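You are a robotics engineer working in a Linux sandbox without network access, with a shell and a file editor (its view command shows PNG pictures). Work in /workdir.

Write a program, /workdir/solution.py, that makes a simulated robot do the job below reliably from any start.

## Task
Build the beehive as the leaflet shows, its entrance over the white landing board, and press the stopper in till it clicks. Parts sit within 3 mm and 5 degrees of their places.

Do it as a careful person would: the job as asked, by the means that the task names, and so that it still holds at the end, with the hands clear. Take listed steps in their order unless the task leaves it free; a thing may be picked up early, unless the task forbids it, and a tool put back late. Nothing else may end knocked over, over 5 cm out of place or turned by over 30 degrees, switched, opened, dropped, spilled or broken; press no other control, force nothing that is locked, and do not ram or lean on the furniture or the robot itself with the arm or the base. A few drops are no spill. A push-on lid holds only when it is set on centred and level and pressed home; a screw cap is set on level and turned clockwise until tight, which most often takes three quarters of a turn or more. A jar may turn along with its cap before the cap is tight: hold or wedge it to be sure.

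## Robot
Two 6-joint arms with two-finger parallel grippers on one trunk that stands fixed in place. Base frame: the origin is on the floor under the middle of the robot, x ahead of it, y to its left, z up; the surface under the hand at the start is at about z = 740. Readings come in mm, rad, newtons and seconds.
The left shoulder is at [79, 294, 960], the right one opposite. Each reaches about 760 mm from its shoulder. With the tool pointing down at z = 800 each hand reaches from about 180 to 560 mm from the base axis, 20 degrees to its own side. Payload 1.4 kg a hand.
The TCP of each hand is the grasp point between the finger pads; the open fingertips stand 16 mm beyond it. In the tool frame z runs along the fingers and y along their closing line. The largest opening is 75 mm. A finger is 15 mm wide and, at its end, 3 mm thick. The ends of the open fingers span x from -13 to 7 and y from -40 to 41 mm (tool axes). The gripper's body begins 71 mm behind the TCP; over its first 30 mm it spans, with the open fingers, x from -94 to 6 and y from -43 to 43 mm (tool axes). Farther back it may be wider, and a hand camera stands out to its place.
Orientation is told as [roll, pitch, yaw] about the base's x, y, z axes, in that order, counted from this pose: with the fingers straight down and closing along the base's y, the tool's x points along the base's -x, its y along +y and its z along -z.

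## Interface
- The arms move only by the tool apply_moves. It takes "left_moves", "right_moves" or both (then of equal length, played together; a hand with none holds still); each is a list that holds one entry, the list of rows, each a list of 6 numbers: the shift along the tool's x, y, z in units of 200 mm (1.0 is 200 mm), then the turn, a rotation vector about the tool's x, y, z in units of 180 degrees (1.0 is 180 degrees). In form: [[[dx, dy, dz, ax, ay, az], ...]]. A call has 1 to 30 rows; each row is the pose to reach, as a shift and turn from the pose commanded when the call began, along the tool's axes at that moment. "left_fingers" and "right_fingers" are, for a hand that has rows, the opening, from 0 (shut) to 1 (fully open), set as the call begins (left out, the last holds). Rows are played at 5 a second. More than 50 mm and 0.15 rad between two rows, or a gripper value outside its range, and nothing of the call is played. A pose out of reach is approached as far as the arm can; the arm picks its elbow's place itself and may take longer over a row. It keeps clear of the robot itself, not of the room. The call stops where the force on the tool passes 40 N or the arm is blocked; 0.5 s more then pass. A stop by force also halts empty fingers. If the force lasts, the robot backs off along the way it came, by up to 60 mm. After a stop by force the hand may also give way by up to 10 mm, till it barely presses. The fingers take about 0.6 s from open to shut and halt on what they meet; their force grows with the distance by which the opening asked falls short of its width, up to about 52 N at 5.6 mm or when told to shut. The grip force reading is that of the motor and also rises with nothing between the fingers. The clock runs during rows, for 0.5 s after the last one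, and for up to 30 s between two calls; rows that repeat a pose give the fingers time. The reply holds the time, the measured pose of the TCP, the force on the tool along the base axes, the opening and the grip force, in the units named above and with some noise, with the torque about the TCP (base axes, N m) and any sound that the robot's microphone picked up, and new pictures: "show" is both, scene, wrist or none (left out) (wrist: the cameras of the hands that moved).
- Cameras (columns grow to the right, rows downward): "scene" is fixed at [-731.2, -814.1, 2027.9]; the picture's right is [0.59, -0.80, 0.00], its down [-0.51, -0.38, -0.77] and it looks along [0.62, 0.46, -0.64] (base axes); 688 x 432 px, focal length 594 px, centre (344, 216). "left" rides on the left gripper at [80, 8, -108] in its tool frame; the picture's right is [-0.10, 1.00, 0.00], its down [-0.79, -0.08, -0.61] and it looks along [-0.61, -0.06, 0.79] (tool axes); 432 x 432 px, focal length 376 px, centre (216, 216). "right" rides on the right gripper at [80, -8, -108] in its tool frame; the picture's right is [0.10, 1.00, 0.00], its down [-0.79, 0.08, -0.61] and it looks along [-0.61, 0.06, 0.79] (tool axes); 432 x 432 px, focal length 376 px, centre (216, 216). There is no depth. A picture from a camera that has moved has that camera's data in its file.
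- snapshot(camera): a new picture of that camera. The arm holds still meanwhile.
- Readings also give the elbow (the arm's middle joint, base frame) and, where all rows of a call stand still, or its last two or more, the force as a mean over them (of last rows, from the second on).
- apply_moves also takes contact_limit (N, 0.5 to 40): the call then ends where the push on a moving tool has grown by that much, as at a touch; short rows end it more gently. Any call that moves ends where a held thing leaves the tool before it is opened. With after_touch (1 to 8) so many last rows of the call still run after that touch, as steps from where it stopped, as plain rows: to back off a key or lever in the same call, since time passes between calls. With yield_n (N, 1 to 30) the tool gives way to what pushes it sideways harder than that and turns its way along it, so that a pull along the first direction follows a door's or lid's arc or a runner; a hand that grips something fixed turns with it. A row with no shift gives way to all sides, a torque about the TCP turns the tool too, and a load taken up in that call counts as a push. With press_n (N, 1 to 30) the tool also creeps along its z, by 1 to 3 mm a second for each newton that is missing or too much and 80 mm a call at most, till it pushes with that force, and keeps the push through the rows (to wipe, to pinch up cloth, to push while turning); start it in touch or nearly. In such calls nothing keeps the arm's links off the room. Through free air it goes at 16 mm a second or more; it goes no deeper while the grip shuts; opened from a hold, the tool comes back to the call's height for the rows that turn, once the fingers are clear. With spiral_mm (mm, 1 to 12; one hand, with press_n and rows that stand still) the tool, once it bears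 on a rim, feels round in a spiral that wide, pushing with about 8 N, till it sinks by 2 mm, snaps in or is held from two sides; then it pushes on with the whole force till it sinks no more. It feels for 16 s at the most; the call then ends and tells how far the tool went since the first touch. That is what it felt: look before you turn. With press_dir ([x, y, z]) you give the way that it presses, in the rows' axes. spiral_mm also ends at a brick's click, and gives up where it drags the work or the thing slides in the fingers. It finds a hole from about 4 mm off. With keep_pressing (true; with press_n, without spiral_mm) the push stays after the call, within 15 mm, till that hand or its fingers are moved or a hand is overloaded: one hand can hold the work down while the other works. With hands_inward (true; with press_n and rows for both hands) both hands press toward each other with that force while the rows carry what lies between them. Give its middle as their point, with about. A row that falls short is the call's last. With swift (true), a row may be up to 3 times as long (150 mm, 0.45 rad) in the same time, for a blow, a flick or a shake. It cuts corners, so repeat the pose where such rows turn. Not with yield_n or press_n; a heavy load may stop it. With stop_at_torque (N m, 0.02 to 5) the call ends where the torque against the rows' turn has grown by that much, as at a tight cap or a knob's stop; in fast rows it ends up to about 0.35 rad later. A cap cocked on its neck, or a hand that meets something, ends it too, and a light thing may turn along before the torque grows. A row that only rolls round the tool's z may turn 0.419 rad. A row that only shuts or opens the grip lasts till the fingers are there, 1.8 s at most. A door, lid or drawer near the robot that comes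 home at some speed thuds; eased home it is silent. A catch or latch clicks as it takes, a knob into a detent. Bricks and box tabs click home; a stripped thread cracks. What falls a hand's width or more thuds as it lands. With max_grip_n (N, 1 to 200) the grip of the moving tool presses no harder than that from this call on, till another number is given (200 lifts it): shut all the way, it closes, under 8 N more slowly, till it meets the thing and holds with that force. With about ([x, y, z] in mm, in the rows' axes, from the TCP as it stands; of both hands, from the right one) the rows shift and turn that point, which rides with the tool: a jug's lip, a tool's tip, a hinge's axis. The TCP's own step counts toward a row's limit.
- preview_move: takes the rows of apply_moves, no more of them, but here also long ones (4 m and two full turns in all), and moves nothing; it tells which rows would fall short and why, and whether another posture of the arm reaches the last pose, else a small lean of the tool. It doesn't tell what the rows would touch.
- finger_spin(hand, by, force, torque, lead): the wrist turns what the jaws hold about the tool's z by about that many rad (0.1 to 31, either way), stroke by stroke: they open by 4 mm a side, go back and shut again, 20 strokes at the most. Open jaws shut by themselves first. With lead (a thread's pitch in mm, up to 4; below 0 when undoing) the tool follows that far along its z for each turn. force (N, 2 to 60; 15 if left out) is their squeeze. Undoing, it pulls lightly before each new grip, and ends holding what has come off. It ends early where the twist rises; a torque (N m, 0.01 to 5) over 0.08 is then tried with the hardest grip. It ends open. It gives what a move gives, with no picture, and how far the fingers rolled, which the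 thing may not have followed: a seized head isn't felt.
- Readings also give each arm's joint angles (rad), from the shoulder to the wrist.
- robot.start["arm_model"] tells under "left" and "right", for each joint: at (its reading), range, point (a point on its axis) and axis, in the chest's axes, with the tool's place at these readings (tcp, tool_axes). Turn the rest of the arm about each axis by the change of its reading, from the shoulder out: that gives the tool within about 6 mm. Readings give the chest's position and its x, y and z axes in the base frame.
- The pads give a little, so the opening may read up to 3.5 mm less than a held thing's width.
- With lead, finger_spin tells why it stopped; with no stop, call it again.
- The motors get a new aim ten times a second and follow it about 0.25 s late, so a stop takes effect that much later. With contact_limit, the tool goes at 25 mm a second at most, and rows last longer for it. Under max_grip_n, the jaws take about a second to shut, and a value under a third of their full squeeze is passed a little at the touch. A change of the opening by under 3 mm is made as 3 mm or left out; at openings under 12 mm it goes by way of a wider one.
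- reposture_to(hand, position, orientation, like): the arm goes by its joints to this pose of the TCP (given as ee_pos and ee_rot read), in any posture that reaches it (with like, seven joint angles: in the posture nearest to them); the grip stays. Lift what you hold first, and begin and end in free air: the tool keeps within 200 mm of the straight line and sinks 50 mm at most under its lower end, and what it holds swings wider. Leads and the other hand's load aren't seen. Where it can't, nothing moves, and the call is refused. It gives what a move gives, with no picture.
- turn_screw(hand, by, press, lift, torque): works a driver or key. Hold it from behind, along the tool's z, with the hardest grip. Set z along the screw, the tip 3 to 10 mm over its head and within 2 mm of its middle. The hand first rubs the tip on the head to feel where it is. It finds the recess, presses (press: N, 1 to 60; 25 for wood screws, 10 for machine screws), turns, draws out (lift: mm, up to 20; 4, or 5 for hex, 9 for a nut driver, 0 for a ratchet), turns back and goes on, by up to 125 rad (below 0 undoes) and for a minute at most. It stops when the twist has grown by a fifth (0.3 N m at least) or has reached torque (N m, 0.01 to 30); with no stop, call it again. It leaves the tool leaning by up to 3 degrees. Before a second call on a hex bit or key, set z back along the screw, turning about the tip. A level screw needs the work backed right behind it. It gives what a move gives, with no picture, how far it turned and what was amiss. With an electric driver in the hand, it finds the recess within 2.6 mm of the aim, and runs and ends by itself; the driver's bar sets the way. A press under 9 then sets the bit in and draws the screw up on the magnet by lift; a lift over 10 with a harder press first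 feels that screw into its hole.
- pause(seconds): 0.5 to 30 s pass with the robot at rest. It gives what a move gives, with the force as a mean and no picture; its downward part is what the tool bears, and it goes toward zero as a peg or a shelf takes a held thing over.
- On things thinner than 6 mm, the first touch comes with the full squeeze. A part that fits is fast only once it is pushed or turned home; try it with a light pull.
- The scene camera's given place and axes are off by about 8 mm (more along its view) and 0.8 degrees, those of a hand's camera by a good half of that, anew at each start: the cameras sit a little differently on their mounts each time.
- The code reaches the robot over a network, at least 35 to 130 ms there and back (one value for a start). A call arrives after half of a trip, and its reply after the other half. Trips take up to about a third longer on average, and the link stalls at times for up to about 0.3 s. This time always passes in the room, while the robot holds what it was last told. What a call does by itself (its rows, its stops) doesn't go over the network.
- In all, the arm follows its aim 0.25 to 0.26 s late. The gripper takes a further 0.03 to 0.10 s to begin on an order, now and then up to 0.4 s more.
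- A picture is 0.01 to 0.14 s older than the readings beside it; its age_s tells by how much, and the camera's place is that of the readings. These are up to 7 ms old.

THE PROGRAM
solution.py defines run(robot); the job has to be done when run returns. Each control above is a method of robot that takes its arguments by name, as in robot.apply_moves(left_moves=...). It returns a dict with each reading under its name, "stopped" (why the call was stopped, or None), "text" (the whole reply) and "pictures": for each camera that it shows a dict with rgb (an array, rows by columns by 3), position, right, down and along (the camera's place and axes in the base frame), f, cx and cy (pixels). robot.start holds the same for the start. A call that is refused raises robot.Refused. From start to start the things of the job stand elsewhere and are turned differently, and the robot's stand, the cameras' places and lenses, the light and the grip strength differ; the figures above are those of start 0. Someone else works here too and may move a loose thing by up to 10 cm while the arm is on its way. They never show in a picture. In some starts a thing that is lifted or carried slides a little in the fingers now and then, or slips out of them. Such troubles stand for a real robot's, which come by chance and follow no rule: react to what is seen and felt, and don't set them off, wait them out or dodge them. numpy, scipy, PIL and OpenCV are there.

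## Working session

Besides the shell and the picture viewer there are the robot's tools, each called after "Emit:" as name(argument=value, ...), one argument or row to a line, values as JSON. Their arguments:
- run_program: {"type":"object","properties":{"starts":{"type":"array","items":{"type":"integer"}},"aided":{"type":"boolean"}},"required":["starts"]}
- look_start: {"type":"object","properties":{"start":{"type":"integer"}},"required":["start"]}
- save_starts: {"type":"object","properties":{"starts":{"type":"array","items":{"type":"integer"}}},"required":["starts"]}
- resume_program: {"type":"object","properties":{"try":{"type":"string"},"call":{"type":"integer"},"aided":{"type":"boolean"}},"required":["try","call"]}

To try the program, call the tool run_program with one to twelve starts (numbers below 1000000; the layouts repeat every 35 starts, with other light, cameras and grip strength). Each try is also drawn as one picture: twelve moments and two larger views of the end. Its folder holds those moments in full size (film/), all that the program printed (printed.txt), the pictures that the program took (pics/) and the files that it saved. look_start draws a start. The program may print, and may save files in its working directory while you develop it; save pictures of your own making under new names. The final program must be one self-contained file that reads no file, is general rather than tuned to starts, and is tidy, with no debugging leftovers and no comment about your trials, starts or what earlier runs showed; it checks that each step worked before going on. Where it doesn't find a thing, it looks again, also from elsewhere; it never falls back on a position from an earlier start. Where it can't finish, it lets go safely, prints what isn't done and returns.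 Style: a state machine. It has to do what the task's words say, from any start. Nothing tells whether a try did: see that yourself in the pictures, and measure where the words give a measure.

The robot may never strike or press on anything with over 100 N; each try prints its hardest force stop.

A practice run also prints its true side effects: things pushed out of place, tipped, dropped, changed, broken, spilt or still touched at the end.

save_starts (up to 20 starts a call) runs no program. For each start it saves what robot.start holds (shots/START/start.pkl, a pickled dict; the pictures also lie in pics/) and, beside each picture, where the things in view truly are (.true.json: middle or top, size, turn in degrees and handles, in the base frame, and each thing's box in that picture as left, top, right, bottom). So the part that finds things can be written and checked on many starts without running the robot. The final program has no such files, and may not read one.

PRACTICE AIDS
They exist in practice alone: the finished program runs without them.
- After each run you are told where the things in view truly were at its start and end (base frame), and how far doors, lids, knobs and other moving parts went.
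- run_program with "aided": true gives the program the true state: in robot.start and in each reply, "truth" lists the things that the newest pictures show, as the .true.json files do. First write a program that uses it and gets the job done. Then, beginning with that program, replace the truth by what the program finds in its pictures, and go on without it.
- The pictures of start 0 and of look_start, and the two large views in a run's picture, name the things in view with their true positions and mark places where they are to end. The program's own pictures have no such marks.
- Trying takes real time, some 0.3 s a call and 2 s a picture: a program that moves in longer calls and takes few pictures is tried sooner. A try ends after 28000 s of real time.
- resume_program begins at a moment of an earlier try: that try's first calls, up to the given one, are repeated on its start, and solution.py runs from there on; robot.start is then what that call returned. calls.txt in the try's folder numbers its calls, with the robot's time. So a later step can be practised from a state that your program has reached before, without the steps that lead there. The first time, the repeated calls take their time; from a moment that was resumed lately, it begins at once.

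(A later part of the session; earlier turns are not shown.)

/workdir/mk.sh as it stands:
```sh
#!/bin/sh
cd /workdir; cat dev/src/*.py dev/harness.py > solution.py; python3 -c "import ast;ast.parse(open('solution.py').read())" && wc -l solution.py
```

```bash
cd /workdir/dev/src; cat h_task*
```

```text
# ---------------------------------------------------------------- the job

# Where each hand looks over the table: x, y, z, bearing, tilt in degrees. The first is its place of rest.
SURVEY = {
    "left": ((215, 520, 985, 0.2, 0), (320, 540, 1005, 0.15, 8), (370, 340, 1005, 0, 8),
             (235, 340, 985, 0, -3), (235, 110, 985, -0.1, -3), (350, 110, 1005, -0.1, 8)),
    "right": ((225, -430, 985, 0, -2), (370, -430, 1005, 0, 8), (370, -250, 1005, 0, 8),
              (235, -250, 985, 0, -3), (225, -80, 985, 0.15, -2), (330, -70, 1005, 0.1, 8)),
}
# Offsets of the tries to find a seat's mouth: along the camera's view, where it is least sure, and across.
FEELS = np.array([(0, 0), (0, 0), (-1.7, 0), (1.7, 0), (0, 1.5), (0, -1.5), (-3.2, 0), (3.2, 0)])
PRESS_FORCES = {SPOUT: (4.5,), STOPPER: (14, 20, 25, 30, 35, 39, 43)}
SEAT_PLAY = np.array([0.6, 0.6, 0.15, 0.002, 0.002, 0.007])


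class State(enum.Enum):
    SURVEY = "survey"
    CHOOSE = "choose"
    FIND = "find"
    EXAMINE = "examine"
    APPROACH = "approach"
    GRASP = "grasp"
    CARRY = "carry"
    ALIGN = "align"
    INSERT = "insert"
    PARK = "park"
    RELEASE = "release"
    CHECK = "check"
    PRESS = "press"
    LOST = "lost"
    FINISH = "finish"


# How often one step may come to these states. The hands are empty in all of them.
PATIENCE = {State.FIND: 5, State.EXAMINE: 10, State.APPROACH: 14, State.PRESS: 5}


class Builder:
    """The state machine. Each state is a method that returns the next one."""

    def __init__(self, robot):
        self.scene = Scene(robot)
        self.belief, self.planner = self.scene.belief, Planner(self.scene)
        self.part = self.leg = self.view = None
        self.begin_step()

    def run(self, state=State.SURVEY):
        while state is not None:
            DEBUG and TRACE(self, state)
            self.visits[state] += 1
            if self.visits[state] > PATIENCE.get(state, np.inf):
                state = State.FINISH
            state = getattr(self, state.value)()

    def begin_step(self):
        self.visits, self.feels = collections.Counter(), 0
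        self.grips_tried, self.eyes_tried, self.places_tried = [], [], []

    def steps_left(self):
        return ASSEMBLY[len(self.scene.hive()) - 1:]

    # ---- moves

    @staticmethod
    def post(arm, number):
        *place, bearing, tilt = SURVEY[arm.side][number]
        return solve_joints(arm.root, tool_pose(place, bearing, rad(tilt))) + arm.errors[0]

    def retire(self, arm):
        """Take an arm to its place of rest."""
        for _ in range(3):
            if norm(arm.joints - self.post(arm, 0)) > 0.2:
                arm.follow(self.planner.path(arm, self.post(arm, 0), arm.opening)[0])
                arm.rest()

    def travel(self, arm, joints, opening=None, show=False):
        """Take an arm anywhere, with the other one out of the way. Tells whether it got there."""
        joints = arm.within_limits(joints)
        self.retire(self.scene.other(arm))
        for _ in range(2):
            path, free = self.planner.path(arm, joints, max(arm.opening, opening or 0))
            if not free:
                break
            arm.follow(path, 0.7 if arm.load else 1.0, opening=opening, show=show)
            if arm.load and not self.holding():
                break
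            if norm(arm.joints - joints) < 0.12:
                return True
        return False

    @staticmethod
    def line(arm, tool, count=12):
        """Joint angles along the straight way from where the tool is to a pose."""
        step = as_step(inv(arm.pose) @ tool)
        tools = np.array([arm.pose @ as_pose(share * step) for share in np.linspace(0, 1, count + 1)[1:]])
        return arm.within_limits(arm.solve(tools))

    def reach(self, arm, tool, tolerance=np.inf):
        """Go straight to a pose close by and come to rest there."""
        path = self.line(arm, tool)
        arm.follow(path, 0.35)
        for _ in range(3):
            arm.settle(path[-1], show=True)
            if norm(arm.pose[:3, 3] - tool[:3, 3]) < tolerance:
                break

    def withdraw(self, arm):
        """Draw the fingers up and away, and look at what they leave."""
        arm.follow(self.line(arm, shift(HOVER * upward(arm.pose)) @ arm.pose), 0.35, show=True)
        return self.look(arm)

    def look(self, arm):
        """Study the arm's newest picture. Gives what it tells of the part in hand or in question."""
        if arm.side not in arm.reply["pictures"]:
            arm.play([arm.aim], show=True)
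        if arm.side not in arm.reply["pictures"]:
            return Verdict.HIDDEN
        self.view = self.scene.observe(arm, [self.part, self.scene.top()])
        return self.view.verdicts[self.part]

    def look_at(self, distance, merit=None):
        """Look at where the part is, or was, from a side not yet tried."""
        target = carry(self.part.pose, self.part.shape.bounds()).mean(0)
        arm, joints = self.planner.viewpoint(target, distance, merit, self.eyes_tried)
        if arm is None:
            return Verdict.HIDDEN
        self.eyes_tried.append((chain(arm.parent.pose, joints)[-1] @ arm.camera.local)[:3, 3])
        return self.look(arm) if self.travel(arm, joints, FULL_OPENING, show=True) else Verdict.HIDDEN

    def holding(self):
        return abs(self.leg.arm.opening - self.leg.width + 1) < 5

    def depth(self):
        """How far the part has to travel into the place that it is bound for."""
        return 0 if self.leg.base is WORLD else self.part.kind.depth

    def misplacement(self, goal):
        """The part's shift and turn from a pose, leaving out a turn that makes no difference."""
        gap = inv(goal) @ self.part.pose
        turns = self.part.kind.turns
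        spare = np.round(heading(gap) * turns / (2 * np.pi)) * 2 * np.pi / turns if turns else heading(gap)
        return as_step(gap @ turn(Z, -spare))

    def shortfall(self):
        """How far the part still has to go into its seat."""
        return -self.misplacement(self.leg.goal())[:3] @ self.part.kind.entry

    def tool_for(self, back):
        """The tool's pose that holds the part so far back from its goal."""
        return shift(-back * self.leg.way(self.part.kind)) @ self.leg.goal() @ inv(self.part.local)

    def ease(self, back, force, aside=np.zeros(3), hold=6, **options):
        """Take the part to so far back from its goal with rocking joints, and then push it on."""
        arm, tool = self.leg.arm, shift(aside) @ self.tool_for(back)
        path = self.line(arm, tool, 3 + int(norm(tool[:3, 3] - arm.pose[:3, 3]) / 3))
        pushes = np.r_[np.zeros(len(path)), np.minimum(np.arange(1, hold + 4) / hold, 1)]
        arm.sway(np.vstack([path, [path[-1]] * (hold + 3)]), [1.7] * (len(path) + hold) + [1.3, 0.8, 0],
                 np.outer(pushes, force * self.leg.way(self.part.kind)), **options)

    # ---- states

    def survey(self):
        """Look over the whole table with both hands."""
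        views = []
        for arm in self.scene.arms[::-1]:
            for number, post in enumerate(SURVEY[arm.side]):
                self.travel(arm, self.post(arm, number), FULL_OPENING if post[-1] > 5 else 0, show=True)
                if arm.side in arm.reply["pictures"]:
                    views.append(View(arm))
        present = [(arm.motors, arm.sense) for arm in self.scene.arms]
        self.scene.digest_survey(views)
        for arm, (motors, arm.sense) in zip(self.scene.arms, present):
            arm.arrive(motors)
        return State.CHOOSE

    def choose(self):
        """Pick the next part and plan how to carry it."""
        if not self.steps_left():
            return State.FINISH
        kind, taker, seat = self.steps_left()[0]
        parts = [thing for thing in self.scene.things if thing.kind is kind and not thing.seated]
        for self.part in (self.scene.top(), max(parts, key=lambda thing: thing.known)):
            if not self.part.known:
                return State.FIND
            if not self.part.facing_known():
                return State.EXAMINE
        base = next(thing for thing in self.scene.hive() if thing.kind is taker)
        self.leg = self.planner.first_leg(self.part, base, shift(seat), self.grips_tried)
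        if self.leg is None:
            self.part.known = False
            return State.FIND
        DEBUG and print(self.leg.arm.side, 'tilt %.0f' % np.degrees(TILTS[self.leg.choice[1] % len(TILTS)]), 'hold', self.leg.choice[1] // len(TILTS), 'to', 'seat' if self.leg.base else self.leg.place[:2, 3])
        return State.APPROACH

    def find(self):
        """Look round where the part last was, then over the whole table."""
        part, attempt = self.part, self.visits[State.FIND]
        for distance in (300, 330, 250) if part.pose[Z, 3] > 0 else ():
            if self.look_at(distance) is Verdict.SEEN:
                self.eyes_tried = []
                return State.CHOOSE
        for arm in sorted(self.scene.arms, key=lambda arm: (arm.hand > 0) == (part in self.scene.small)):
            for number in range(len(SURVEY[arm.side])):
                aside = np.array([0.15, 0, 0, 0, 0, 0]) * (-1) ** attempt
                self.travel(arm, self.post(arm, number) + aside, FULL_OPENING * (attempt % 2), show=True)
                if self.look(arm) is Verdict.SEEN:
                    return State.CHOOSE
        part.fallen = not part.seated
        return State.CHOOSE

    def examine(self):
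        """Look at a part from where its pegs and its ends show."""
        def ends_on(eye):
            return 3 * abs(unit(carry(inv(self.part.pose), eye[None])[0])[Y])

        self.look_at(260, ends_on)
        return State.CHOOSE

    def approach(self):
        """Bring the open fingers round the part, making sure at each stop that it is still there."""
        arm, part, grip = self.leg.arm, self.part, self.leg.grip
        before, up, confirmed = part.pose, upward(part.pose @ grip), False
        clear = min(((carry(before, part.shape.points) - (before @ grip)[:3, 3]) @ up).max() + 24, HOVER)
        if not self.travel(arm, arm.solve(shift(HOVER * up) @ before @ grip), self.leg.width + OPEN_GAP, show=True):
            self.grips_tried.append(self.leg.choice)
            return State.CHOOSE
        for height in (clear, 0):
            verdict = self.look(arm)
            moved = as_step(inv(before) @ part.pose)
            DEBUG and print('  seen', verdict.name, moved * D6)
            if not part.known or norm(moved[:3]) > 12 or part.kind.turns and abs(moved[5]) > 0.2:
                return State.CHOOSE
            confirmed = verdict is Verdict.SEEN or confirmed and verdict is Verdict.HIDDEN
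            if not (height or confirmed):
                self.grips_tried.append(self.leg.choice)
                part.known = False
                return State.FIND
            if not part.kind.turns:
                self.belief.reframe(part, turn(Z, -moved[5]))
            self.reach(arm, shift(height * up) @ part.pose @ grip, np.inf if height else 2.2)
        return State.GRASP

    def grasp(self):
        """Shut the fingers, lift the part and see how it lies in them."""
        arm, part, grip = self.leg.arm, self.part, self.leg.grip
        verdict = self.look(arm)
        between = part.known and norm((part.pose @ grip)[:3, 3] - arm.pose[:3, 3]) < 6
        DEBUG and print('  off grip', verdict.name, as_step(inv(part.pose @ grip) @ arm.pose) * D6)
        if between:
            arm.set_fingers(0)
        if not (between and self.holding()):
            self.grips_tried.append(self.leg.choice)
            arm.set_fingers(self.leg.width + OPEN_GAP)
            self.scene.unsettle(part)
            self.withdraw(arm)
            return State.CHOOSE
        self.scene.take(arm, part, grip)
        DEBUG and setattr(self, 'local', part.local)
        arm.follow(self.line(arm, lift(35) @ arm.pose), 0.3, show=True)
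        if not self.holding():
            return State.LOST
        verdict, self.feels = self.look(arm), 0
        DEBUG and print('  in hand', verdict.name, arm.opening, as_step(part.local @ inv(self.local)) * D6)
        return State.PARK if verdict is Verdict.AMISS and self.visits[State.PARK] < 2 else State.CARRY

    def carry(self):
        """Take the part over its goal, by way of a place from which to see that the hive is still there."""
        arm, scene, goal = self.leg.arm, self.scene, self.leg.goal()
        hover = lift(30) @ self.tool_for(self.depth() + 8)
        if self.leg.base is WORLD:
            if not self.travel(arm, arm.solve(hover), show=True) and self.holding() and self.visits[State.PARK] < 8:
                return State.PARK
            return State.ALIGN if self.holding() else State.LOST
        lookout = self.planner.lookout(self.view, hover)
        arrived = self.travel(arm, arm.solve(lookout), show=True)
        if not self.holding():
            return State.LOST
        verdict = self.look(arm)
        verdicts = [self.view.verdicts.get(thing) for thing in scene.large if thing.seated]
        DEBUG and print('  carried', arrived, (lookout - hover)[:3, 3], verdict.name, [v.name[0] for v in verdicts], as_step(inv(goal) @ self.leg.goal()) * D6)
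        if Verdict.SEEN not in verdicts and set(verdicts) != {Verdict.HIDDEN} and self.visits[State.PARK] < 2:
            scene.top().known = False
        if not (arrived and scene.top().known and scene.top().facing_known() and self.planner.allows(self.leg)):
            return State.PARK
        if norm(self.leg.goal()[:3, 3] - goal[:3, 3]) > 15 and self.visits[State.CARRY] < 20:
            return State.CARRY
        if lookout is not hover:
            arrived = self.travel(arm, arm.solve(lift(30) @ self.tool_for(self.depth() + 8)))
        if not self.holding():
            return State.LOST
        return State.ALIGN if arrived else State.PARK

    def align(self):
        """Hold the part just short of its seat, and measure it and the hive in one picture."""
        arm, kind, back = self.leg.arm, self.part.kind, self.depth() + (6 if self.leg.base is WORLD else 4)
        rise = self.planner.rise_to_see(arm, self.tool_for(back))
        arm.follow(self.line(arm, lift(rise) @ self.tool_for(back)), 0.3)
        for _ in range(4):
            arm.settle(arm.within_limits(arm.solve(lift(rise) @ self.tool_for(back))), show=True)
            if not self.holding():
                return State.LOST
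            verdict = self.look(arm)
            error = self.misplacement(lift(rise) @ self.leg.goal())
            DEBUG and print('  align', rise or '', verdict.name[0], self.leg.base and self.view.verdicts[self.leg.base].name[0], error * D6, '+-', np.sqrt(np.diag(self.belief.doubt(self.leg.base, self.part)))[:3], TRUTH(self))
            if self.leg.base is WORLD:
                return State.INSERT
            if not self.scene.top().known:
                return State.PARK
            if norm(np.cross(error[:3], kind.entry)) < 2.5 and norm(error[3:]) < 0.02:
                break
            if norm(error[:3]) > back + 8 or norm(error[3:]) > 0.08:
                arm.follow(self.line(arm, lift(rise + 12) @ self.tool_for(back + 4)), 0.3)
        if rise:
            arm.follow(self.line(arm, self.tool_for(back)), 0.2)
            arm.settle(arm.solve(self.tool_for(back)))
        return State.INSERT if self.planner.allows(self.leg) else State.PARK

    def insert(self):
        """Feel for the seat's mouth with a light push; once the part is in it, take it home."""
        arm, kind = self.leg.arm, self.part.kind
        if self.leg.base is WORLD:
            self.ease(-1, 2 + 10 * kind.mass, hold=2)
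            return State.RELEASE
        force, way = 4.0 if kind.entry[Z] else 2.0, self.leg.way(kind)
        across = unit(np.cross(way, arm.pose[:3, 3] - arm.camera.pose[:3, 3]))
        self.ease(kind.depth - 3, force, FEELS[self.feels] @ np.array([np.cross(across, way), across]))
        DEBUG and print('  mouth', self.misplacement(self.leg.goal()) * D6, TRUTH(self))
        if self.holding() and self.shortfall() < kind.depth - 3:
            self.ease(0 if kind.entry[Z] else -2, max(force, 3) + 10 * kind.mass, hold=3, show=True)
            self.look(arm)
            DEBUG and print('  home', self.misplacement(self.leg.goal()) * D6, TRUTH(self))
            if self.holding() and self.shortfall() < (3 if kind.back is None else kind.depth / 2):
                return State.RELEASE
        if not self.holding():
            return State.LOST
        self.feels += 1
        return State.ALIGN if self.feels < len(FEELS) else State.PARK

    def park(self):
        """Put the held part down on the table, to take it anew."""
        arm = self.leg.arm
        if self.shortfall() < self.depth() + 6 and norm(self.misplacement(self.leg.goal())[:3]) < 30:
            arm.follow(self.line(arm, shift(-self.depth() * self.leg.way(self.part.kind)) @ arm.pose), 0.3)
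        self.grips_tried.append(self.leg.choice)
        self.leg = self.planner.parking(self.leg, self.places_tried)
        self.places_tried.append(self.leg.place[:3, 3])
        return State.CARRY

    def release(self):
        """Let go of the part without dragging it."""
        arm, part = self.leg.arm, self.part
        self.belief.rehang(part, self.leg.base)
        arm.load = None
        arm.arrive(arm.motors)
        arm.sway([arm.joints] * 4, [1.2, 1.0, 0.6, 0])
        arm.set_fingers(self.leg.width + RELEASE_GAP)
        if self.leg.base is WORLD:
            gap = part.pose @ inv(self.leg.place)
            pose = turn(Z, heading(gap)) @ self.leg.place
            pose[:2, 3] = part.pose[:2, 3]
            self.belief.restart(part, pose, ON_TABLE / [5, 5, 1, 1, 1, 3])
            part.known = np.degrees(lean(pose)).round() in part.kind.rests
            part.fallen = lean(pose) > 0.01
        else:
            self.belief.loosen(part, [1, 1, 1.5, 0.02, 0.02, 0.02])
        self.withdraw(arm)
        return State.CHOOSE if self.leg.base is WORLD else State.CHECK

    def check(self):
        """Measure the released part against its seat."""
        part, kind, leg = self.part, self.part.kind, self.leg
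        verdicts, outward = [self.view.verdicts.get(part)], unit(1.5 * AXES[Z] - leg.way(kind))
        while len(verdicts) < 4 and Verdict.SEEN not in verdicts:
            verdicts.append(self.look_at(220, lambda eye: 8 * unit(eye - part.pose[:3, 3]) @ outward))
        error = self.misplacement(leg.goal())
        DEBUG and print('  check', [v.name[0] for v in verdicts], error * D6, TRUTH(self))
        if Verdict.SEEN not in verdicts and Verdict.GONE in verdicts:
            return State.LOST
        aside = norm(np.cross(error[:3], kind.entry))
        if kind.back is None:
            if self.shortfall() > 3.5 or aside > 4 or norm(error[3:]) * part.shape.radius() > 5:
                self.belief.rehang(part, WORLD)
                part.fallen = True
                return State.CHOOSE
            self.belief.absorb(leg.base, part, part.local @ inv(as_pose(error)), np.diag(SEAT_PLAY ** -2), np.zeros(6))
        elif self.shortfall() > kind.depth - 3 or aside > 6:
            return State.LOST
        elif kind is STOPPER and not any(arm.clicked for arm in self.scene.arms):
            return State.PRESS
        elif kind is SPOUT and self.shortfall() > 1.5 + 0.4 * self.visits[State.PRESS]:
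            return State.PRESS
        part.seated, part.fallen = True, False
        self.begin_step()
        for arm in self.scene.arms:
            arm.clicked = False
        return State.CHOOSE

    def press(self):
        """Push the part home with the shut fingertips; the stopper harder and harder, till it clicks."""
        part, way = self.part, self.leg.way(self.part.kind)

        def spot():
            return carry(part.pose, np.array([part.kind.back]))[0]

        arm, tool = self.planner.pusher(spot(), way, max(PRESS_FORCES[part.kind]))
        if arm is None:
            return State.CHECK
        DEBUG and print('  pusher', arm.side, 'tilt %.0f' % np.degrees(lean(tool @ DOWN)))
        touch = shift(-spot()) @ tool
        if not self.travel(arm, arm.solve(shift(spot() - 15 * way + (0, 0, 30)) @ touch), 0, show=True):
            return State.CHECK
        self.look(arm)
        self.reach(arm, shift(spot() - 12 * way) @ touch)
        self.look(arm)
        self.reach(arm, shift(spot() - 3 * way) @ touch, 1.5)
        joints, pushed = arm.solve(shift(spot() + self.shortfall() * way) @ touch), 0
        for force in PRESS_FORCES[part.kind]:
            whole = arm.sway([joints] * 7, [1.0] * 6 + [0], np.outer(np.r_[np.linspace(pushed, force, 6), force], way))
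            pushed = force * whole
            DEBUG and print('  press', force, as_step(inv(shift(spot()) @ touch) @ arm.pose) * D6, arm.reply[arm.side + '_ft_force'])
            if arm.clicked or not whole:
                break
        arm.sway([joints] * 8, [0] * 8, np.outer(np.linspace(pushed, 0, 8), way))
        arm.follow(self.line(arm, shift(spot() - 12 * way) @ touch), 0.3)
        self.belief.loosen(part, 2 * abs(np.r_[way, 0, 0, 0]))
        self.withdraw(arm)
        return State.CHECK

    def lost(self):
        """The part has left the fingers or its seat: it has to be found again."""
        part, arm = self.part, self.leg.arm
        under = [carry(thing.pose, thing.shape.points)[:, Z].max() for thing in self.scene.large
                 if thing is not part and norm(thing.pose[:2, 3] - part.pose[:2, 3]) < 70]
        self.belief.restart(part, shift([*part.pose[:2, 3], max(under + [TABLE])]), ON_TABLE)
        arm.load, part.known, part.fallen = None, False, True
        arm.arrive(arm.motors)
        arm.set_fingers(self.leg.width + OPEN_GAP)
        self.withdraw(arm)
        return State.CHOOSE

    def finish(self):
        """Take the hands clear, and tell what is left undone."""
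        for arm in self.scene.arms:
            self.retire(arm)
        for kind, _, _ in self.steps_left():
            print("Not done:", kind.name, "is not in its place.")
        return None


def run(robot):
    Builder(robot).run()
```

```bash
cd /workdir && ./mk.sh && cat dev/show.sh && df -h /workdir | tail -1 && du -sh runs
```

```text
2137 solution.py
#!/bin/sh
# compact log: state lines folded onto the following detail lines
awk '/^[A-Z]+ #/{ if($1=="APPROACH"){printf "\n== %s\n",$0} else if($1=="FIND"||$1=="EXAMINE"||$1=="FINISH"||$1=="PRESS") printf "%s %s\n",$1,$2; else tag=$2; next} {gsub(/  +/," "); gsub(/\[ /,"["); gsub(/ \]/,"]"); printf "%s%s\n",tag,$0; tag=""}' /workdir/runs/$1/out.txt
/dev/vda        252G  6.5G   75G   8% /
4.9G	runs
```

Emit:
run_program(
  starts=[21,25,26,27,28,29,30,31,32,33,34,7],
  aided=true,
)

```text
start 21: the program ran to its end; ended at 493 s after 184 calls; force stops 0; side effects: none; picture: runs/021_start21/film.png
truly, at the start (base frame, mm): hive floor middle [462.0, 112.0, 759.0], turned -91.0 degrees; yellow nest box middle [337.0, 314.0, 770.0], turned 157.0 degrees; entrance spout middle [468.0, -371.0, 753.0], turned 172.0 degrees; brood divider middle [346.0, -140.0, 752.0], turned -9.0 degrees; green brood box middle [540.0, 292.0, 770.0], turned -92.0 degrees; blue honey box middle [514.0, 580.0, 763.0], turned 20.0 degrees; feeder cup middle [249.0, 71.0, 753.0], turned 20.0 degrees; feeder cup middle [788.0, -148.0, 753.0], turned -38.0 degrees; red hive roof middle [545.0, -123.0, 758.0], turned -86.0 degrees; vent stopper middle [417.0, -234.0, 753.0], turned 12.0 degrees; stopper holder middle [470.0, -295.0, 748.0], turned -90.0 degrees
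truly, at the end (base frame, mm): hive floor middle [462.0, 112.0, 759.0], turned -91.0 degrees; yellow nest box middle [477.0, 112.0, 798.0], turned -91.0 degrees; entrance spout middle [406.0, 113.0, 791.0], turned -91.0 degrees; brood divider middle [478.0, 112.0, 822.0], turned 89.0 degrees; green brood box middle [477.0, 112.0, 848.0], turned -91.0 degrees; blue honey box middle [477.0, 112.0, 891.0], turned -91.0 degrees; feeder cup middle [249.0, 71.0, 753.0], turned 20.0 degrees; feeder cup middle [788.0, -148.0, 753.0], turned -38.0 degrees; red hive roof middle [545.0, -123.0, 758.0], turned -86.0 degrees; vent stopper middle [417.0, -234.0, 753.0], turned 12.0 degrees; stopper holder middle [470.0, -295.0, 748.0], turned -90.0 degrees
Not done: vent stopper is not in its place.
real 737 cpu 112 sim 493.4 calls 185 pics 100

start 25: the program ran to its end; ended at 561 s after 235 calls; force stops 0; side effects: none; picture: runs/021_start25/film.png
truly, at the start (base frame, mm): hive floor middle [377.0, 63.0, 759.0], turned -90.0 degrees; yellow nest box middle [297.0, 280.0, 770.0], turned -77.0 degrees; entrance spout middle [684.0, -237.0, 753.0], turned 152.0 degrees; brood divider middle [314.0, -266.0, 752.0], turned 73.0 degrees; green brood box middle [474.0, 336.0, 770.0], turned -93.0 degrees; blue honey box middle [468.0, 558.0, 763.0], turned 39.0 degrees; feeder cup middle [546.0, -15.0, 753.0], turned -121.0 degrees; feeder cup middle [578.0, -326.0, 753.0], turned 20.0 degrees; red hive roof middle [495.0, -189.0, 758.0], turned -93.0 degrees; vent stopper middle [484.0, -368.0, 753.0], turned -158.0 degrees; stopper holder middle [420.0, -345.0, 748.0], turned -90.0 degrees; leaflet middle [718.0, 97.0, 873.0], turned -88.0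 degrees
truly, at the end (base frame, mm): hive floor middle [377.0, 63.0, 759.0], turned -90.0 degrees; yellow nest box middle [392.0, 63.0, 798.0], turned -90.0 degrees; entrance spout middle [321.0, 63.0, 791.0], turned -90.0 degrees; green brood box middle [392.0, 63.0, 848.0], turned -90.0 degrees; red hive roof middle [391.0, 62.0, 922.0], turned -90.0 degrees; vent stopper middle [391.0, 62.0, 924.0], turned -99.0 degrees; stopper holder middle [420.0, -345.0, 748.0], turned -90.0 degrees
FINISH #233 t=557 
real 848 cpu 57 sim 561.5 calls 236 pics 122

start 26: the program ran to its end; ended at 133 s after 42 calls; force stops 0; side effects: none; picture: runs/021_start26/film.png
truly, at the start (base frame, mm): hive floor middle [385.0, 60.0, 759.0], turned 169.0 degrees; yellow nest box middle [350.0, 310.0, 770.0], turned 128.0 degrees; entrance spout middle [693.0, -192.0, 753.0], turned 60.0 degrees; brood divider middle [495.0, -178.0, 752.0], turned 143.0 degrees; green brood box middle [555.0, 304.0, 770.0], turned -87.0 degrees; blue honey box middle [598.0, 548.0, 763.0], turned -58.0 degrees; feeder cup middle [566.0, -328.0, 753.0], turned -91.0 degrees; feeder cup middle [318.0, -239.0, 753.0], turned -42.0 degrees; red hive roof middle [623.0, -457.0, 758.0], turned 160.0 degrees; vent stopper middle [362.0, -420.0, 753.0], turned 62.0 degrees; stopper holder middle [470.0, -345.0, 748.0], turned -90.0 degrees
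truly, at the end (base frame, mm): hive floor middle [385.0, 60.0, 759.0], turned 169.0 degrees; yellow nest box middle [383.0, 45.0, 798.0], turned 169.0 degrees; entrance spout middle [693.0, -192.0, 753.0], turned 60.0 degrees; brood divider middle [495.0, -178.0, 752.0], turned 143.0 degrees; green brood box middle [555.0, 304.0, 770.0], turned -87.0 degrees; blue honey box middle [598.0, 548.0, 763.0], turned -58.0 degrees; feeder cup middle [566.0, -328.0, 753.0], turned -91.0 degrees; feeder cup middle [318.0, -239.0, 753.0], turned -42.0 degrees; red hive roof middle [623.0, -457.0, 758.0], turned 160.0 degrees; vent stopper middle [362.0, -420.0, 753.0], turned 62.0 degrees; stopper holder middle [470.0, -345.0, 748.0], turned -90.0 degrees
Not done: vent stopper is not in its place.
real 241 cpu 57 sim 133.0 calls 43 pics 29

start 27: the program ran to its end; ended at 529 s after 220 calls; force stops 0; side effects: none; picture: runs/021_start27/film.png
truly, at the start (base frame, mm): hive floor middle [429.0, 120.0, 759.0], turned -108.0 degrees; yellow nest box middle [405.0, 321.0, 770.0], turned -180.0 degrees; entrance spout middle [474.0, -429.0, 753.0], turned 109.0 degrees; brood divider middle [324.0, -285.0, 752.0], turned -177.0 degrees; green brood box middle [594.0, 328.0, 770.0], turned -95.0 degrees; blue honey box middle [337.0, 557.0, 763.0], turned 94.0 degrees; feeder cup middle [330.0, -26.0, 753.0], turned 125.0 degrees; feeder cup middle [538.0, -258.0, 753.0], turned -80.0 degrees; red hive roof middle [549.0, -107.0, 758.0], turned 92.0 degrees; vent stopper middle [607.0, -375.0, 753.0], turned 88.0 degrees; stopper holder middle [470.0, -295.0, 748.0], turned -90.0 degrees
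truly, at the end (base frame, mm): hive floor middle [429.0, 120.0, 759.0], turned -108.0 degrees; yellow nest box middle [443.0, 115.0, 798.0], turned -108.0 degrees; entrance spout middle [375.0, 137.0, 791.0], turned -107.0 degrees; green brood box middle [442.0, 115.0, 848.0], turned -108.0 degrees; red hive roof middle [442.0, 115.0, 922.0], turned 72.0 degrees; vent stopper middle [442.0, 115.0, 924.0], turned 144.0 degrees; stopper holder middle [470.0, -295.0, 748.0], turned -90.0 degrees
FINISH #218 t=525 
real 774 cpu 59 sim 529.2 calls 221 pics 111

start 28: the program ran to its end; ended at 534 s after 218 calls; force stops 0; side effects: none; picture: runs/021_start28/film.png
truly, at the start (base frame, mm): hive floor middle [276.0, 97.0, 759.0], turned -180.0 degrees; yellow nest box middle [339.0, 334.0, 770.0], turned 73.0 degrees; entrance spout middle [233.0, -233.0, 753.0], turned -69.0 degrees; brood divider middle [294.0, -103.0, 752.0], turned 112.0 degrees; green brood box middle [519.0, 321.0, 770.0], turned -87.0 degrees; blue honey box middle [371.0, 542.0, 763.0], turned 12.0 degrees; feeder cup middle [630.0, -304.0, 753.0], turned 174.0 degrees; red hive roof middle [510.0, -83.0, 758.0], turned -90.0 degrees; vent stopper middle [456.0, 66.0, 753.0], turned 178.0 degrees; stopper holder middle [420.0, -295.0, 748.0], turned -90.0 degrees; leaflet middle [725.0, 96.0, 873.0], turned -95.0 degrees
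truly, at the end (base frame, mm): hive floor middle [276.0, 97.0, 759.0], turned -180.0 degrees; entrance spout middle [276.0, 154.0, 791.0], turned 179.0 degrees; red hive roof middle [276.0, 82.0, 922.0], turned 0.0 degrees; vent stopper middle [276.0, 82.0, 924.0], turned 174.0 degrees; stopper holder middle [420.0, -295.0, 748.0], turned -90.0 degrees
FINISH #216 t=530 
real 780 cpu 58 sim 534.4 calls 219 pics 113

start 29: the program ran to its end; ended at 725 s after 289 calls; force stops 0; side effects: none; picture: runs/021_start29/film.png
truly, at the start (base frame, mm): hive floor middle [455.0, 105.0, 759.0], turned -85.0 degrees; yellow nest box middle [294.0, 323.0, 770.0], turned 178.0 degrees; entrance spout middle [651.0, -240.0, 753.0], turned 13.0 degrees; brood divider middle [332.0, -62.0, 752.0], turned 8.0 degrees; green brood box middle [463.0, 347.0, 770.0], turned -100.0 degrees; blue honey box middle [403.0, 564.0, 763.0], turned 132.0 degrees; feeder cup middle [538.0, -373.0, 753.0], turned -169.0 degrees; red hive roof middle [500.0, -132.0, 758.0], turned -89.0 degrees; vent stopper middle [519.0, -262.0, 753.0], turned -115.0 degrees; stopper holder middle [420.0, -295.0, 748.0], turned -90.0 degrees; leaflet middle [730.0, 22.0, 873.0], turned -93.0 degrees
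truly, at the end (base frame, mm): hive floor middle [455.0, 105.0, 759.0], turned -85.0 degrees; yellow nest box middle [470.0, 107.0, 798.0], turned -85.0 degrees; entrance spout middle [399.0, 100.0, 791.0], turned -85.0 degrees; green brood box middle [469.0, 107.0, 848.0], turned -85.0 degrees; blue honey box middle [469.0, 107.0, 891.0], turned 95.0 degrees; red hive roof middle [469.0, 107.0, 922.0], turned -85.0 degrees; vent stopper middle [469.0, 107.0, 924.0], turned -62.0 degrees; stopper holder middle [420.0, -295.0, 748.0], turned -90.0 degrees
FINISH #287 t=720 
real 981 cpu 66 sim 724.6 calls 290 pics 140

start 30: the program ran to its end; ended at 485 s after 200 calls; force stops 0; side effects: none; picture: runs/021_start30/film.png
truly, at the start (base frame, mm): hive floor middle [442.0, 160.0, 759.0], turned -99.0 degrees; yellow nest box middle [331.0, 413.0, 770.0], turned 92.0 degrees; entrance spout middle [376.0, -370.0, 753.0], turned -2.0 degrees; brood divider middle [270.0, -45.0, 752.0], turned -76.0 degrees; green brood box middle [528.0, 363.0, 770.0], turned -89.0 degrees; blue honey box middle [365.0, 622.0, 763.0], turned 22.0 degrees; feeder cup middle [451.0, -171.0, 753.0], turned 123.0 degrees; feeder cup middle [369.0, -35.0, 753.0], turned -97.0 degrees; red hive roof middle [505.0, -35.0, 758.0], turned -90.0 degrees; vent stopper middle [309.0, -257.0, 753.0], turned 118.0 degrees; stopper holder middle [420.0, -245.0, 748.0], turned -90.0 degrees
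truly, at the end (base frame, mm): hive floor middle [442.0, 160.0, 759.0], turned -99.0 degrees; yellow nest box middle [457.0, 158.0, 798.0], turned -98.0 degrees; entrance spout middle [386.0, 169.0, 791.0], turned -98.0 degrees; green brood box middle [457.0, 158.0, 848.0], turned -98.0 degrees; blue honey box middle [456.0, 158.0, 891.0], turned -98.0 degrees; red hive roof middle [456.0, 158.0, 922.0], turned -98.0 degrees; vent stopper middle [456.0, 158.0, 924.0], turned 153.0 degrees; stopper holder middle [420.0, -245.0, 748.0], turned -90.0 degrees
FINISH #198 t=481 
real 759 cpu 53 sim 485.1 calls 201 pics 104

start 31: the program ran to its end; ended at 493 s after 206 calls; force stops 0; side effects: none; picture: runs/021_start31/film.png
truly, at the start (base frame, mm): hive floor middle [453.0, 71.0, 759.0], turned -96.0 degrees; yellow nest box middle [360.0, 308.0, 770.0], turned -98.0 degrees; entrance spout middle [379.0, -388.0, 753.0], turned 100.0 degrees; brood divider middle [353.0, -242.0, 752.0], turned -27.0 degrees; green brood box middle [569.0, 297.0, 770.0], turned -89.0 degrees; blue honey box middle [499.0, 523.0, 763.0], turned 119.0 degrees; feeder cup middle [487.0, -445.0, 753.0], turned -129.0 degrees; feeder cup middle [541.0, -304.0, 753.0], turned 25.0 degrees; red hive roof middle [533.0, -137.0, 758.0], turned -101.0 degrees; vent stopper middle [580.0, -403.0, 753.0], turned 28.0 degrees; stopper holder middle [470.0, -345.0, 748.0], turned -90.0 degrees
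truly, at the end (base frame, mm): hive floor middle [454.0, 71.0, 759.0], turned -96.0 degrees; yellow nest box middle [468.0, 69.0, 798.0], turned -96.0 degrees; entrance spout middle [397.0, 77.0, 791.0], turned -96.0 degrees; green brood box middle [468.0, 69.0, 848.0], turned -96.0 degrees; blue honey box middle [467.0, 68.0, 891.0], turned 84.0 degrees; red hive roof middle [467.0, 68.0, 922.0], turned -96.0 degrees; vent stopper middle [467.0, 68.0, 924.0], turned 82.0 degrees; stopper holder middle [470.0, -345.0, 748.0], turned -90.0 degrees
FINISH #204 t=488 
real 747 cpu 52 sim 492.9 calls 207 pics 104

start 32: the program ran to its end; ended at 544 s after 231 calls; force stops 0; side effects: none; picture: runs/021_start32/film.png
truly, at the start (base frame, mm): hive floor middle [352.0, 67.0, 759.0], turned 176.0 degrees; yellow nest box middle [328.0, 286.0, 770.0], turned -108.0 degrees; entrance spout middle [254.0, -137.0, 753.0], turned -94.0 degrees; brood divider middle [323.0, -350.0, 752.0], turned -96.0 degrees; green brood box middle [519.0, 279.0, 770.0], turned -95.0 degrees; blue honey box middle [330.0, 492.0, 763.0], turned -13.0 degrees; feeder cup middle [618.0, -315.0, 753.0], turned 57.0 degrees; feeder cup middle [354.0, -232.0, 753.0], turned -29.0 degrees; red hive roof middle [510.0, -153.0, 758.0], turned -90.0 degrees; vent stopper middle [356.0, -98.0, 753.0], turned -179.0 degrees; stopper holder middle [420.0, -345.0, 748.0], turned -90.0 degrees
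truly, at the end (base frame, mm): hive floor middle [352.0, 67.0, 759.0], turned 176.0 degrees; yellow nest box middle [351.0, 51.0, 798.0], turned 176.0 degrees; green brood box middle [351.0, 52.0, 848.0], turned 176.0 degrees; blue honey box middle [350.0, 51.0, 891.0], turned -4.0 degrees; red hive roof middle [350.0, 52.0, 922.0], turned -4.0 degrees; vent stopper middle [350.0, 52.0, 924.0], turned 166.0 degrees; stopper holder middle [420.0, -345.0, 748.0], turned -90.0 degrees
FINISH #229 t=540 
real 772 cpu 48 sim 544.0 calls 232 pics 118

start 33: the program ran to its end; ended at 565 s after 242 calls; force stops 0; side effects: none; picture: runs/021_start33/film.png
truly, at the start (base frame, mm): hive floor middle [367.0, 71.0, 759.0], turned -93.0 degrees; yellow nest box middle [244.0, 272.0, 770.0], turned -102.0 degrees; entrance spout middle [333.0, -487.0, 753.0], turned -145.0 degrees; brood divider middle [242.0, -95.0, 752.0], turned 173.0 degrees; green brood box middle [463.0, 265.0, 770.0], turned -85.0 degrees; blue honey box middle [408.0, 500.0, 763.0], turned 13.0 degrees; feeder cup middle [472.0, -285.0, 753.0], turned 67.0 degrees; feeder cup middle [194.0, -185.0, 753.0], turned -87.0 degrees; red hive roof middle [450.0, -147.0, 758.0], turned -12.0 degrees; vent stopper middle [282.0, -266.0, 753.0], turned -51.0 degrees; stopper holder middle [370.0, -345.0, 748.0], turned -90.0 degrees
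truly, at the end (base frame, mm): hive floor middle [368.0, 71.0, 759.0], turned -93.0 degrees; yellow nest box middle [383.0, 70.0, 798.0], turned -93.0 degrees; entrance spout middle [311.0, 74.0, 791.0], turned -92.0 degrees; green brood box middle [383.0, 70.0, 848.0], turned -94.0 degrees; blue honey box middle [383.0, 69.0, 891.0], turned -93.0 degrees; red hive roof middle [382.0, 69.0, 922.0], turned -93.0 degrees; vent stopper middle [382.0, 69.0, 924.0], turned -50.0 degrees; stopper holder middle [370.0, -345.0, 748.0], turned -90.0 degrees
FINISH #240 t=560 
real 799 cpu 52 sim 564.6 calls 243 pics 119

start 34: the program ran to its end; ended at 547 s after 226 calls; force stops 0; side effects: none; picture: runs/021_start34/film.png
truly, at the start (base frame, mm): hive floor middle [391.0, 181.0, 759.0], turned 93.0 degrees; yellow nest box middle [327.0, 456.0, 770.0], turned -69.0 degrees; entrance spout middle [479.0, -158.0, 753.0], turned -36.0 degrees; brood divider middle [333.0, -183.0, 752.0], turned -118.0 degrees; green brood box middle [557.0, 391.0, 770.0], turned 27.0 degrees; blue honey box middle [402.0, 652.0, 763.0], turned 101.0 degrees; feeder cup middle [405.0, -57.0, 753.0], turned -87.0 degrees; feeder cup middle [461.0, -314.0, 753.0], turned 67.0 degrees; red hive roof middle [584.0, -34.0, 758.0], turned -96.0 degrees; vent stopper middle [562.0, -315.0, 753.0], turned -74.0 degrees; stopper holder middle [470.0, -245.0, 748.0], turned -90.0 degrees
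truly, at the end (base frame, mm): hive floor middle [391.0, 181.0, 759.0], turned 93.0 degrees; yellow nest box middle [376.0, 181.0, 798.0], turned 93.0 degrees; green brood box middle [375.0, 181.0, 848.0], turned 93.0 degrees; red hive roof middle [374.0, 180.0, 922.0], turned -87.0 degrees; vent stopper middle [374.0, 180.0, 924.0], turned -15.0 degrees; stopper holder middle [470.0, -245.0, 748.0], turned -90.0 degrees
FINISH #224 t=544 
real 825 cpu 59 sim 547.4 calls 227 pics 116

start 7: the program ran to its end; ended at 608 s after 244 calls; force stops 0; side effects: none; picture: runs/021_start7/film.png
truly, at the start (base frame, mm): hive floor middle [359.0, 60.0, 759.0], turned -80.0 degrees; yellow nest box middle [231.0, 260.0, 770.0], turned -86.0 degrees; entrance spout middle [307.0, -179.0, 753.0], turned -6.0 degrees; brood divider middle [225.0, -306.0, 752.0], turned 164.0 degrees; green brood box middle [442.0, 288.0, 770.0], turned -104.0 degrees; blue honey box middle [443.0, 513.0, 763.0], turned 7.0 degrees; feeder cup middle [326.0, -99.0, 753.0], turned 82.0 degrees; feeder cup middle [521.0, -402.0, 753.0], turned -29.0 degrees; red hive roof middle [474.0, -135.0, 758.0], turned -92.0 degrees; vent stopper middle [321.0, -401.0, 753.0], turned 93.0 degrees; stopper holder middle [370.0, -345.0, 748.0], turned -90.0 degrees; leaflet middle [682.0, 139.0, 873.0], turned -85.0 degrees
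truly, at the end (base frame, mm): hive floor middle [360.0, 60.0, 759.0], turned -80.0 degrees; yellow nest box middle [374.0, 63.0, 798.0], turned -80.0 degrees; entrance spout middle [304.0, 50.0, 791.0], turned -81.0 degrees; green brood box middle [374.0, 63.0, 848.0], turned -80.0 degrees; red hive roof middle [373.0, 62.0, 922.0], turned -80.0 degrees; vent stopper middle [373.0, 62.0, 924.0], turned 158.0 degrees; stopper holder middle [370.0, -345.0, 748.0], turned -90.0 degrees
FINISH #242 t=604 
real 861 cpu 64 sim 608.4 calls 245 pics 119
```

```bash
cd /workdir/dev; ./show.sh 021_start21 | tail -40; echo; echo ------; ./show.sh 021_start26; grep -c snap ../runs/021_*/out.txt; grep -E "NOTE|ELSEWHERE|PARK|FIND|LOST" ../runs/021_*/out.txt | grep -v "021_start2[16]" | grep -v "heard: snap" | cut -c 9-200
```

```text
#141 check ['S'] [0.1 0.4 1.3 0.2 -0.4 -0.1] | true [-0. 1. 0.5] yaw 0 tilt 0
#141 plan cost 3.3 left tilt 7 hold 1 to seat

== APPROACH #141 t=379 green brood box
 seen SEEN [-0. -0.3 0. 0. -0. 0.]
 seen SEEN [-0. -0.4 0. 0. -0. 0.]
#146 off grip SEEN [0.2 -0.6 1.3 0. -0.1 0.1]
 in hand SEEN 20.0 [-0.1 0.1 0.8 -0.2 -0.2 -0.2]
#148 carried True [-25. 43.3 15.] SEEN ['H', 'H'] [0.1 -0.1 -0. 0. 0. 0.]
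 allows margin 0.45 room 18.5
#150 align S S [0.9 0.5 15.3 0.3 0.1 -0.1] +- [0.4 0.2 0.4] | true [0. 0. 16.] yaw 0 tilt 0
 allows margin 0.44 room 18.5
#152 mouth [0.5 -0.4 0.6 -0.3 0.1 0.1] | true [1. 0. 2.] yaw 0 tilt 1
 home [0.7 0.3 -0.8 0.3 -0.1 0.1] | true [0. 0. 0.] yaw 0 tilt 0
#157 check ['S'] [0.7 0.3 -0.3 0.8 -0.4 -0.1] | true [0. 0. 0.] yaw 0 tilt 0
#157 plan cost 3.7 left tilt 18 hold 1 to seat

== APPROACH #157 t=415 blue honey box
 seen SEEN [-0.5 -0.4 0. 0. -0. -0.]
 seen SEEN [-0.6 -0.4 -0. 0. -0. 0.]
#164 off grip SEEN [-1.2 1.3 -1.1 -0.1 -0.3 0.2]
 in hand SEEN 20.0 [-0.3 0.3 0.5 -0.3 -0.1 -0.1]
#166 carried True [0. 0. 0.] SEEN ['H', 'H', 'H'] [-0. -0. 0. 0. -0. -0.]
 allows margin 0.43 room 11.3
#168 align S H [-0.2 -1.7 11.4 -0.4 0.4 -0.] +- [0.7 0.3 0.6] | true [0. -2. 12.] yaw 0 tilt 1
 allows margin 0.43 room 11.2
#170 mouth [-1. 0.1 -0.3 -0.1 0.2 -0.] | true [0. 0. 0.] yaw 0 tilt 0
 home [-0.8 0.5 -1. -0.1 0. -0.1] | true [0. 0. 0.] yaw 0 tilt 0
#175 check ['S'] [-0.7 0.2 -0. 0. -0. -0.3] | true [0. 0. 0.] yaw 0 tilt 0
#175 plan cost inf FIND #175 t=462 
#178 plan cost inf FIND #178 t=473 
#179 plan cost inf FIND #179 t=476 
#180 plan cost inf FIND #180 t=480 
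#181 plan cost inf FIND #181 t=483 
#182 plan cost inf FIND #182 t=486 
Not done: feeder cup is not in its place.
Not done: feeder cup is not in its place.
Not done: red hive roof is not in its place.
Not done: vent stopper is not in its place.
real 737 cpu 112 sim 493.4 calls 185 pics 100

------
EXAMINE #16
#17 plan cost 3.0 left tilt 0 hold 1 to seat

== APPROACH #17 t=53 yellow nest box
 seen SEEN [-0. 0. 0. 0. 0. -0.]
 seen SEEN [0.1 0.1 0. 0. 0. 0.]
#22 off grip SEEN [1.1 -0.9 0. 0.1 0.1 -0.2]
 in hand SEEN 19.8 [-0.3 0. -0.1 0.2 0. -0.]
#24 carried True [-50. 86.6 15.] SEEN ['S'] [0.2 0.1 0. -0. -0. -0.]
 allows margin 0.43 room 22.9
#26 align S H [1.7 0.4 10.8 -0.1 -0.4 0.] +- [0.9 0.7 0.8] | true [-0.1 1.3 11.] yaw 0 tilt 0
 allows margin 0.43 room 22.8
#28 mouth [0.9 -1.2 0.1 -0.4 -0.3 0.1] | true [-0.9 0.1 1.] yaw 0 tilt 0
 home [0.2 0. -1. -0. 0.1 0.3] | true [-0.9 0.1 0.] yaw 0 tilt 0
#33 check ['S'] [0.1 -0.1 0.1 -0. 0.1 0.4] | true [-0.9 0.1 0.] yaw 0 tilt 0
#33 plan cost inf FIND #33 t=87 
#36 plan cost inf FIND #36 t=100 
#37 plan cost inf FIND #37 t=106 
#38 plan cost inf FIND #38 t=112 
#39 plan cost inf FIND #39 t=118 
#40 plan cost inf FIND #40 t=124 
Not done: entrance spout is not in its place.
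Not done: brood divider is not in its place.
Not done: green brood box is not in its place.
Not done: blue honey box is not in its place.
Not done: feeder cup is not in its place.
Not done: feeder cup is not in its place.
Not done: red hive roof is not in its place.
Not done: vent stopper is not in its place.
real 241 cpu 57 sim 133.0 calls 43 pics 29
../runs/021_start21/out.txt:0
../runs/021_start25/out.txt:1
../runs/021_start26/out.txt:0
../runs/021_start27/out.txt:1
../runs/021_start28/out.txt:1
../runs/021_start29/out.txt:1
../runs/021_start30/out.txt:1
../runs/021_start31/out.txt:1
../runs/021_start32/out.txt:1
../runs/021_start33/out.txt:1
../runs/021_start34/out.txt:1
../runs/021_start7/out.txt:1
021_start28/out.txt:   ELSEWHERE call 4 feeder cup [463.0, -371.0, 753.0] 79.0 0 was [[630.0, -304.0, 753.0]]
021_start29/out.txt:   ELSEWHERE call 6 feeder cup [244.0, -154.0, 753.0] 159.0 0 was [[538.0, -373.0, 753.0]]
021_start29/out.txt:PARK #128 t=331 
021_start30/out.txt:   ELSEWHERE call 126 feeder cup [451.0, -173.0, 759.0] 122.0 0 was [[369.0, -35.0, 753.0]]
021_start33/out.txt:FIND #164 t=380 
021_start34/out.txt:   ELSEWHERE call 40 entrance spout [535.0, -143.0, 753.0] -17.0 0 was [[479.0, -158.0, 753.0]]
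021_start34/out.txt:FIND #40 t=115 
021_start34/out.txt:   ELSEWHERE call 41 entrance spout [551.0, -139.0, 753.0] -16.0 0 was [[535.0, -143.0, 753.0]]
021_start7/out.txt:PARK #29 t=78 
021_start7/out.txt:PARK #29 t=78 
021_start7/out.txt:PARK #29 t=78 
021_start7/out.txt:PARK #29 t=78 
021_start7/out.txt:PARK #29 t=78 
021_start7/out.txt:PARK #29 t=78 
021_start7/out.txt:PARK #29 t=78 
021_start7/out.txt:PARK #29 t=78 
```

Emit:
look_start(
  start=21,
)

```text
clock: 0.0
left_ee_pos: [339.3, 202.8, 964.7]
left_ee_rot: [0.0, -0.005, 0.0]
left_ft_force: [0.5, 0.3, -0.3]
left_ft_torque: [0.04, 0.02, -0.03]
left_grip_width: 75.1
left_finger_force: 0.0
left_joint angles: [0.293, 0.248, 0.0, 1.606, 1.283, 1.571, 0.291]
left_elbow: [140.9, 275.9, 1215.9]
right_ee_pos: [317.4, -100.1, 965.5]
right_ee_rot: [0.016, -0.001, 0.002]
right_ft_force: [0.4, -0.6, -0.9]
right_ft_torque: [-0.02, -0.03, 0.0]
right_grip_width: 75.1
right_finger_force: 0.2
right_joint angles: [0.579, 0.337, 0.0, 1.487, 1.307, 1.559, 0.578]
right_elbow: [150.1, -241.1, 1209.1]
chest position: [0.1, 0.0, 959.9]
chest axes: [[1.0, 0.0, 0.0], [0.0, 1.0, 0.0], [0.0, 0.0, 1.0]]
pictures: runs/022_start21/pics/000_scene.png, runs/022_start21/pics/000_right.png, runs/022_start21/pics/000_left.png
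```

Emit:
look_start(
  start=26,
)

```text
clock: 0.0
left_ee_pos: [273.1, 35.6, 989.2]
left_ee_rot: [-0.005, -0.015, -0.007]
left_ft_force: [-0.4, -1.0, 0.6]
left_ft_torque: [0.02, -0.02, 0.04]
left_grip_width: 75.0
left_finger_force: 0.1
left_joint angles: [0.805, 0.365, 0.0, 1.353, 1.41, 1.58, 0.798]
left_elbow: [139.0, 218.0, 1207.1]
right_ee_pos: [338.3, -203.1, 965.4]
right_ee_rot: [0.011, -0.005, 0.0]
right_ft_force: [0.6, -0.6, 0.0]
right_ft_torque: [-0.03, 0.01, 0.04]
right_grip_width: 75.0
right_finger_force: 0.0
right_joint angles: [0.288, 0.239, 0.0, 1.613, 1.281, 1.562, 0.286]
right_elbow: [139.1, -277.0, 1215.7]
chest position: [-0.1, -0.0, 959.9]
chest axes: [[1.0, 0.0, 0.0], [0.0, 1.0, 0.0], [0.0, 0.0, 1.0]]
pictures: runs/023_start26/pics/000_scene.png, runs/023_start26/pics/000_right.png, runs/023_start26/pics/000_left.png
```

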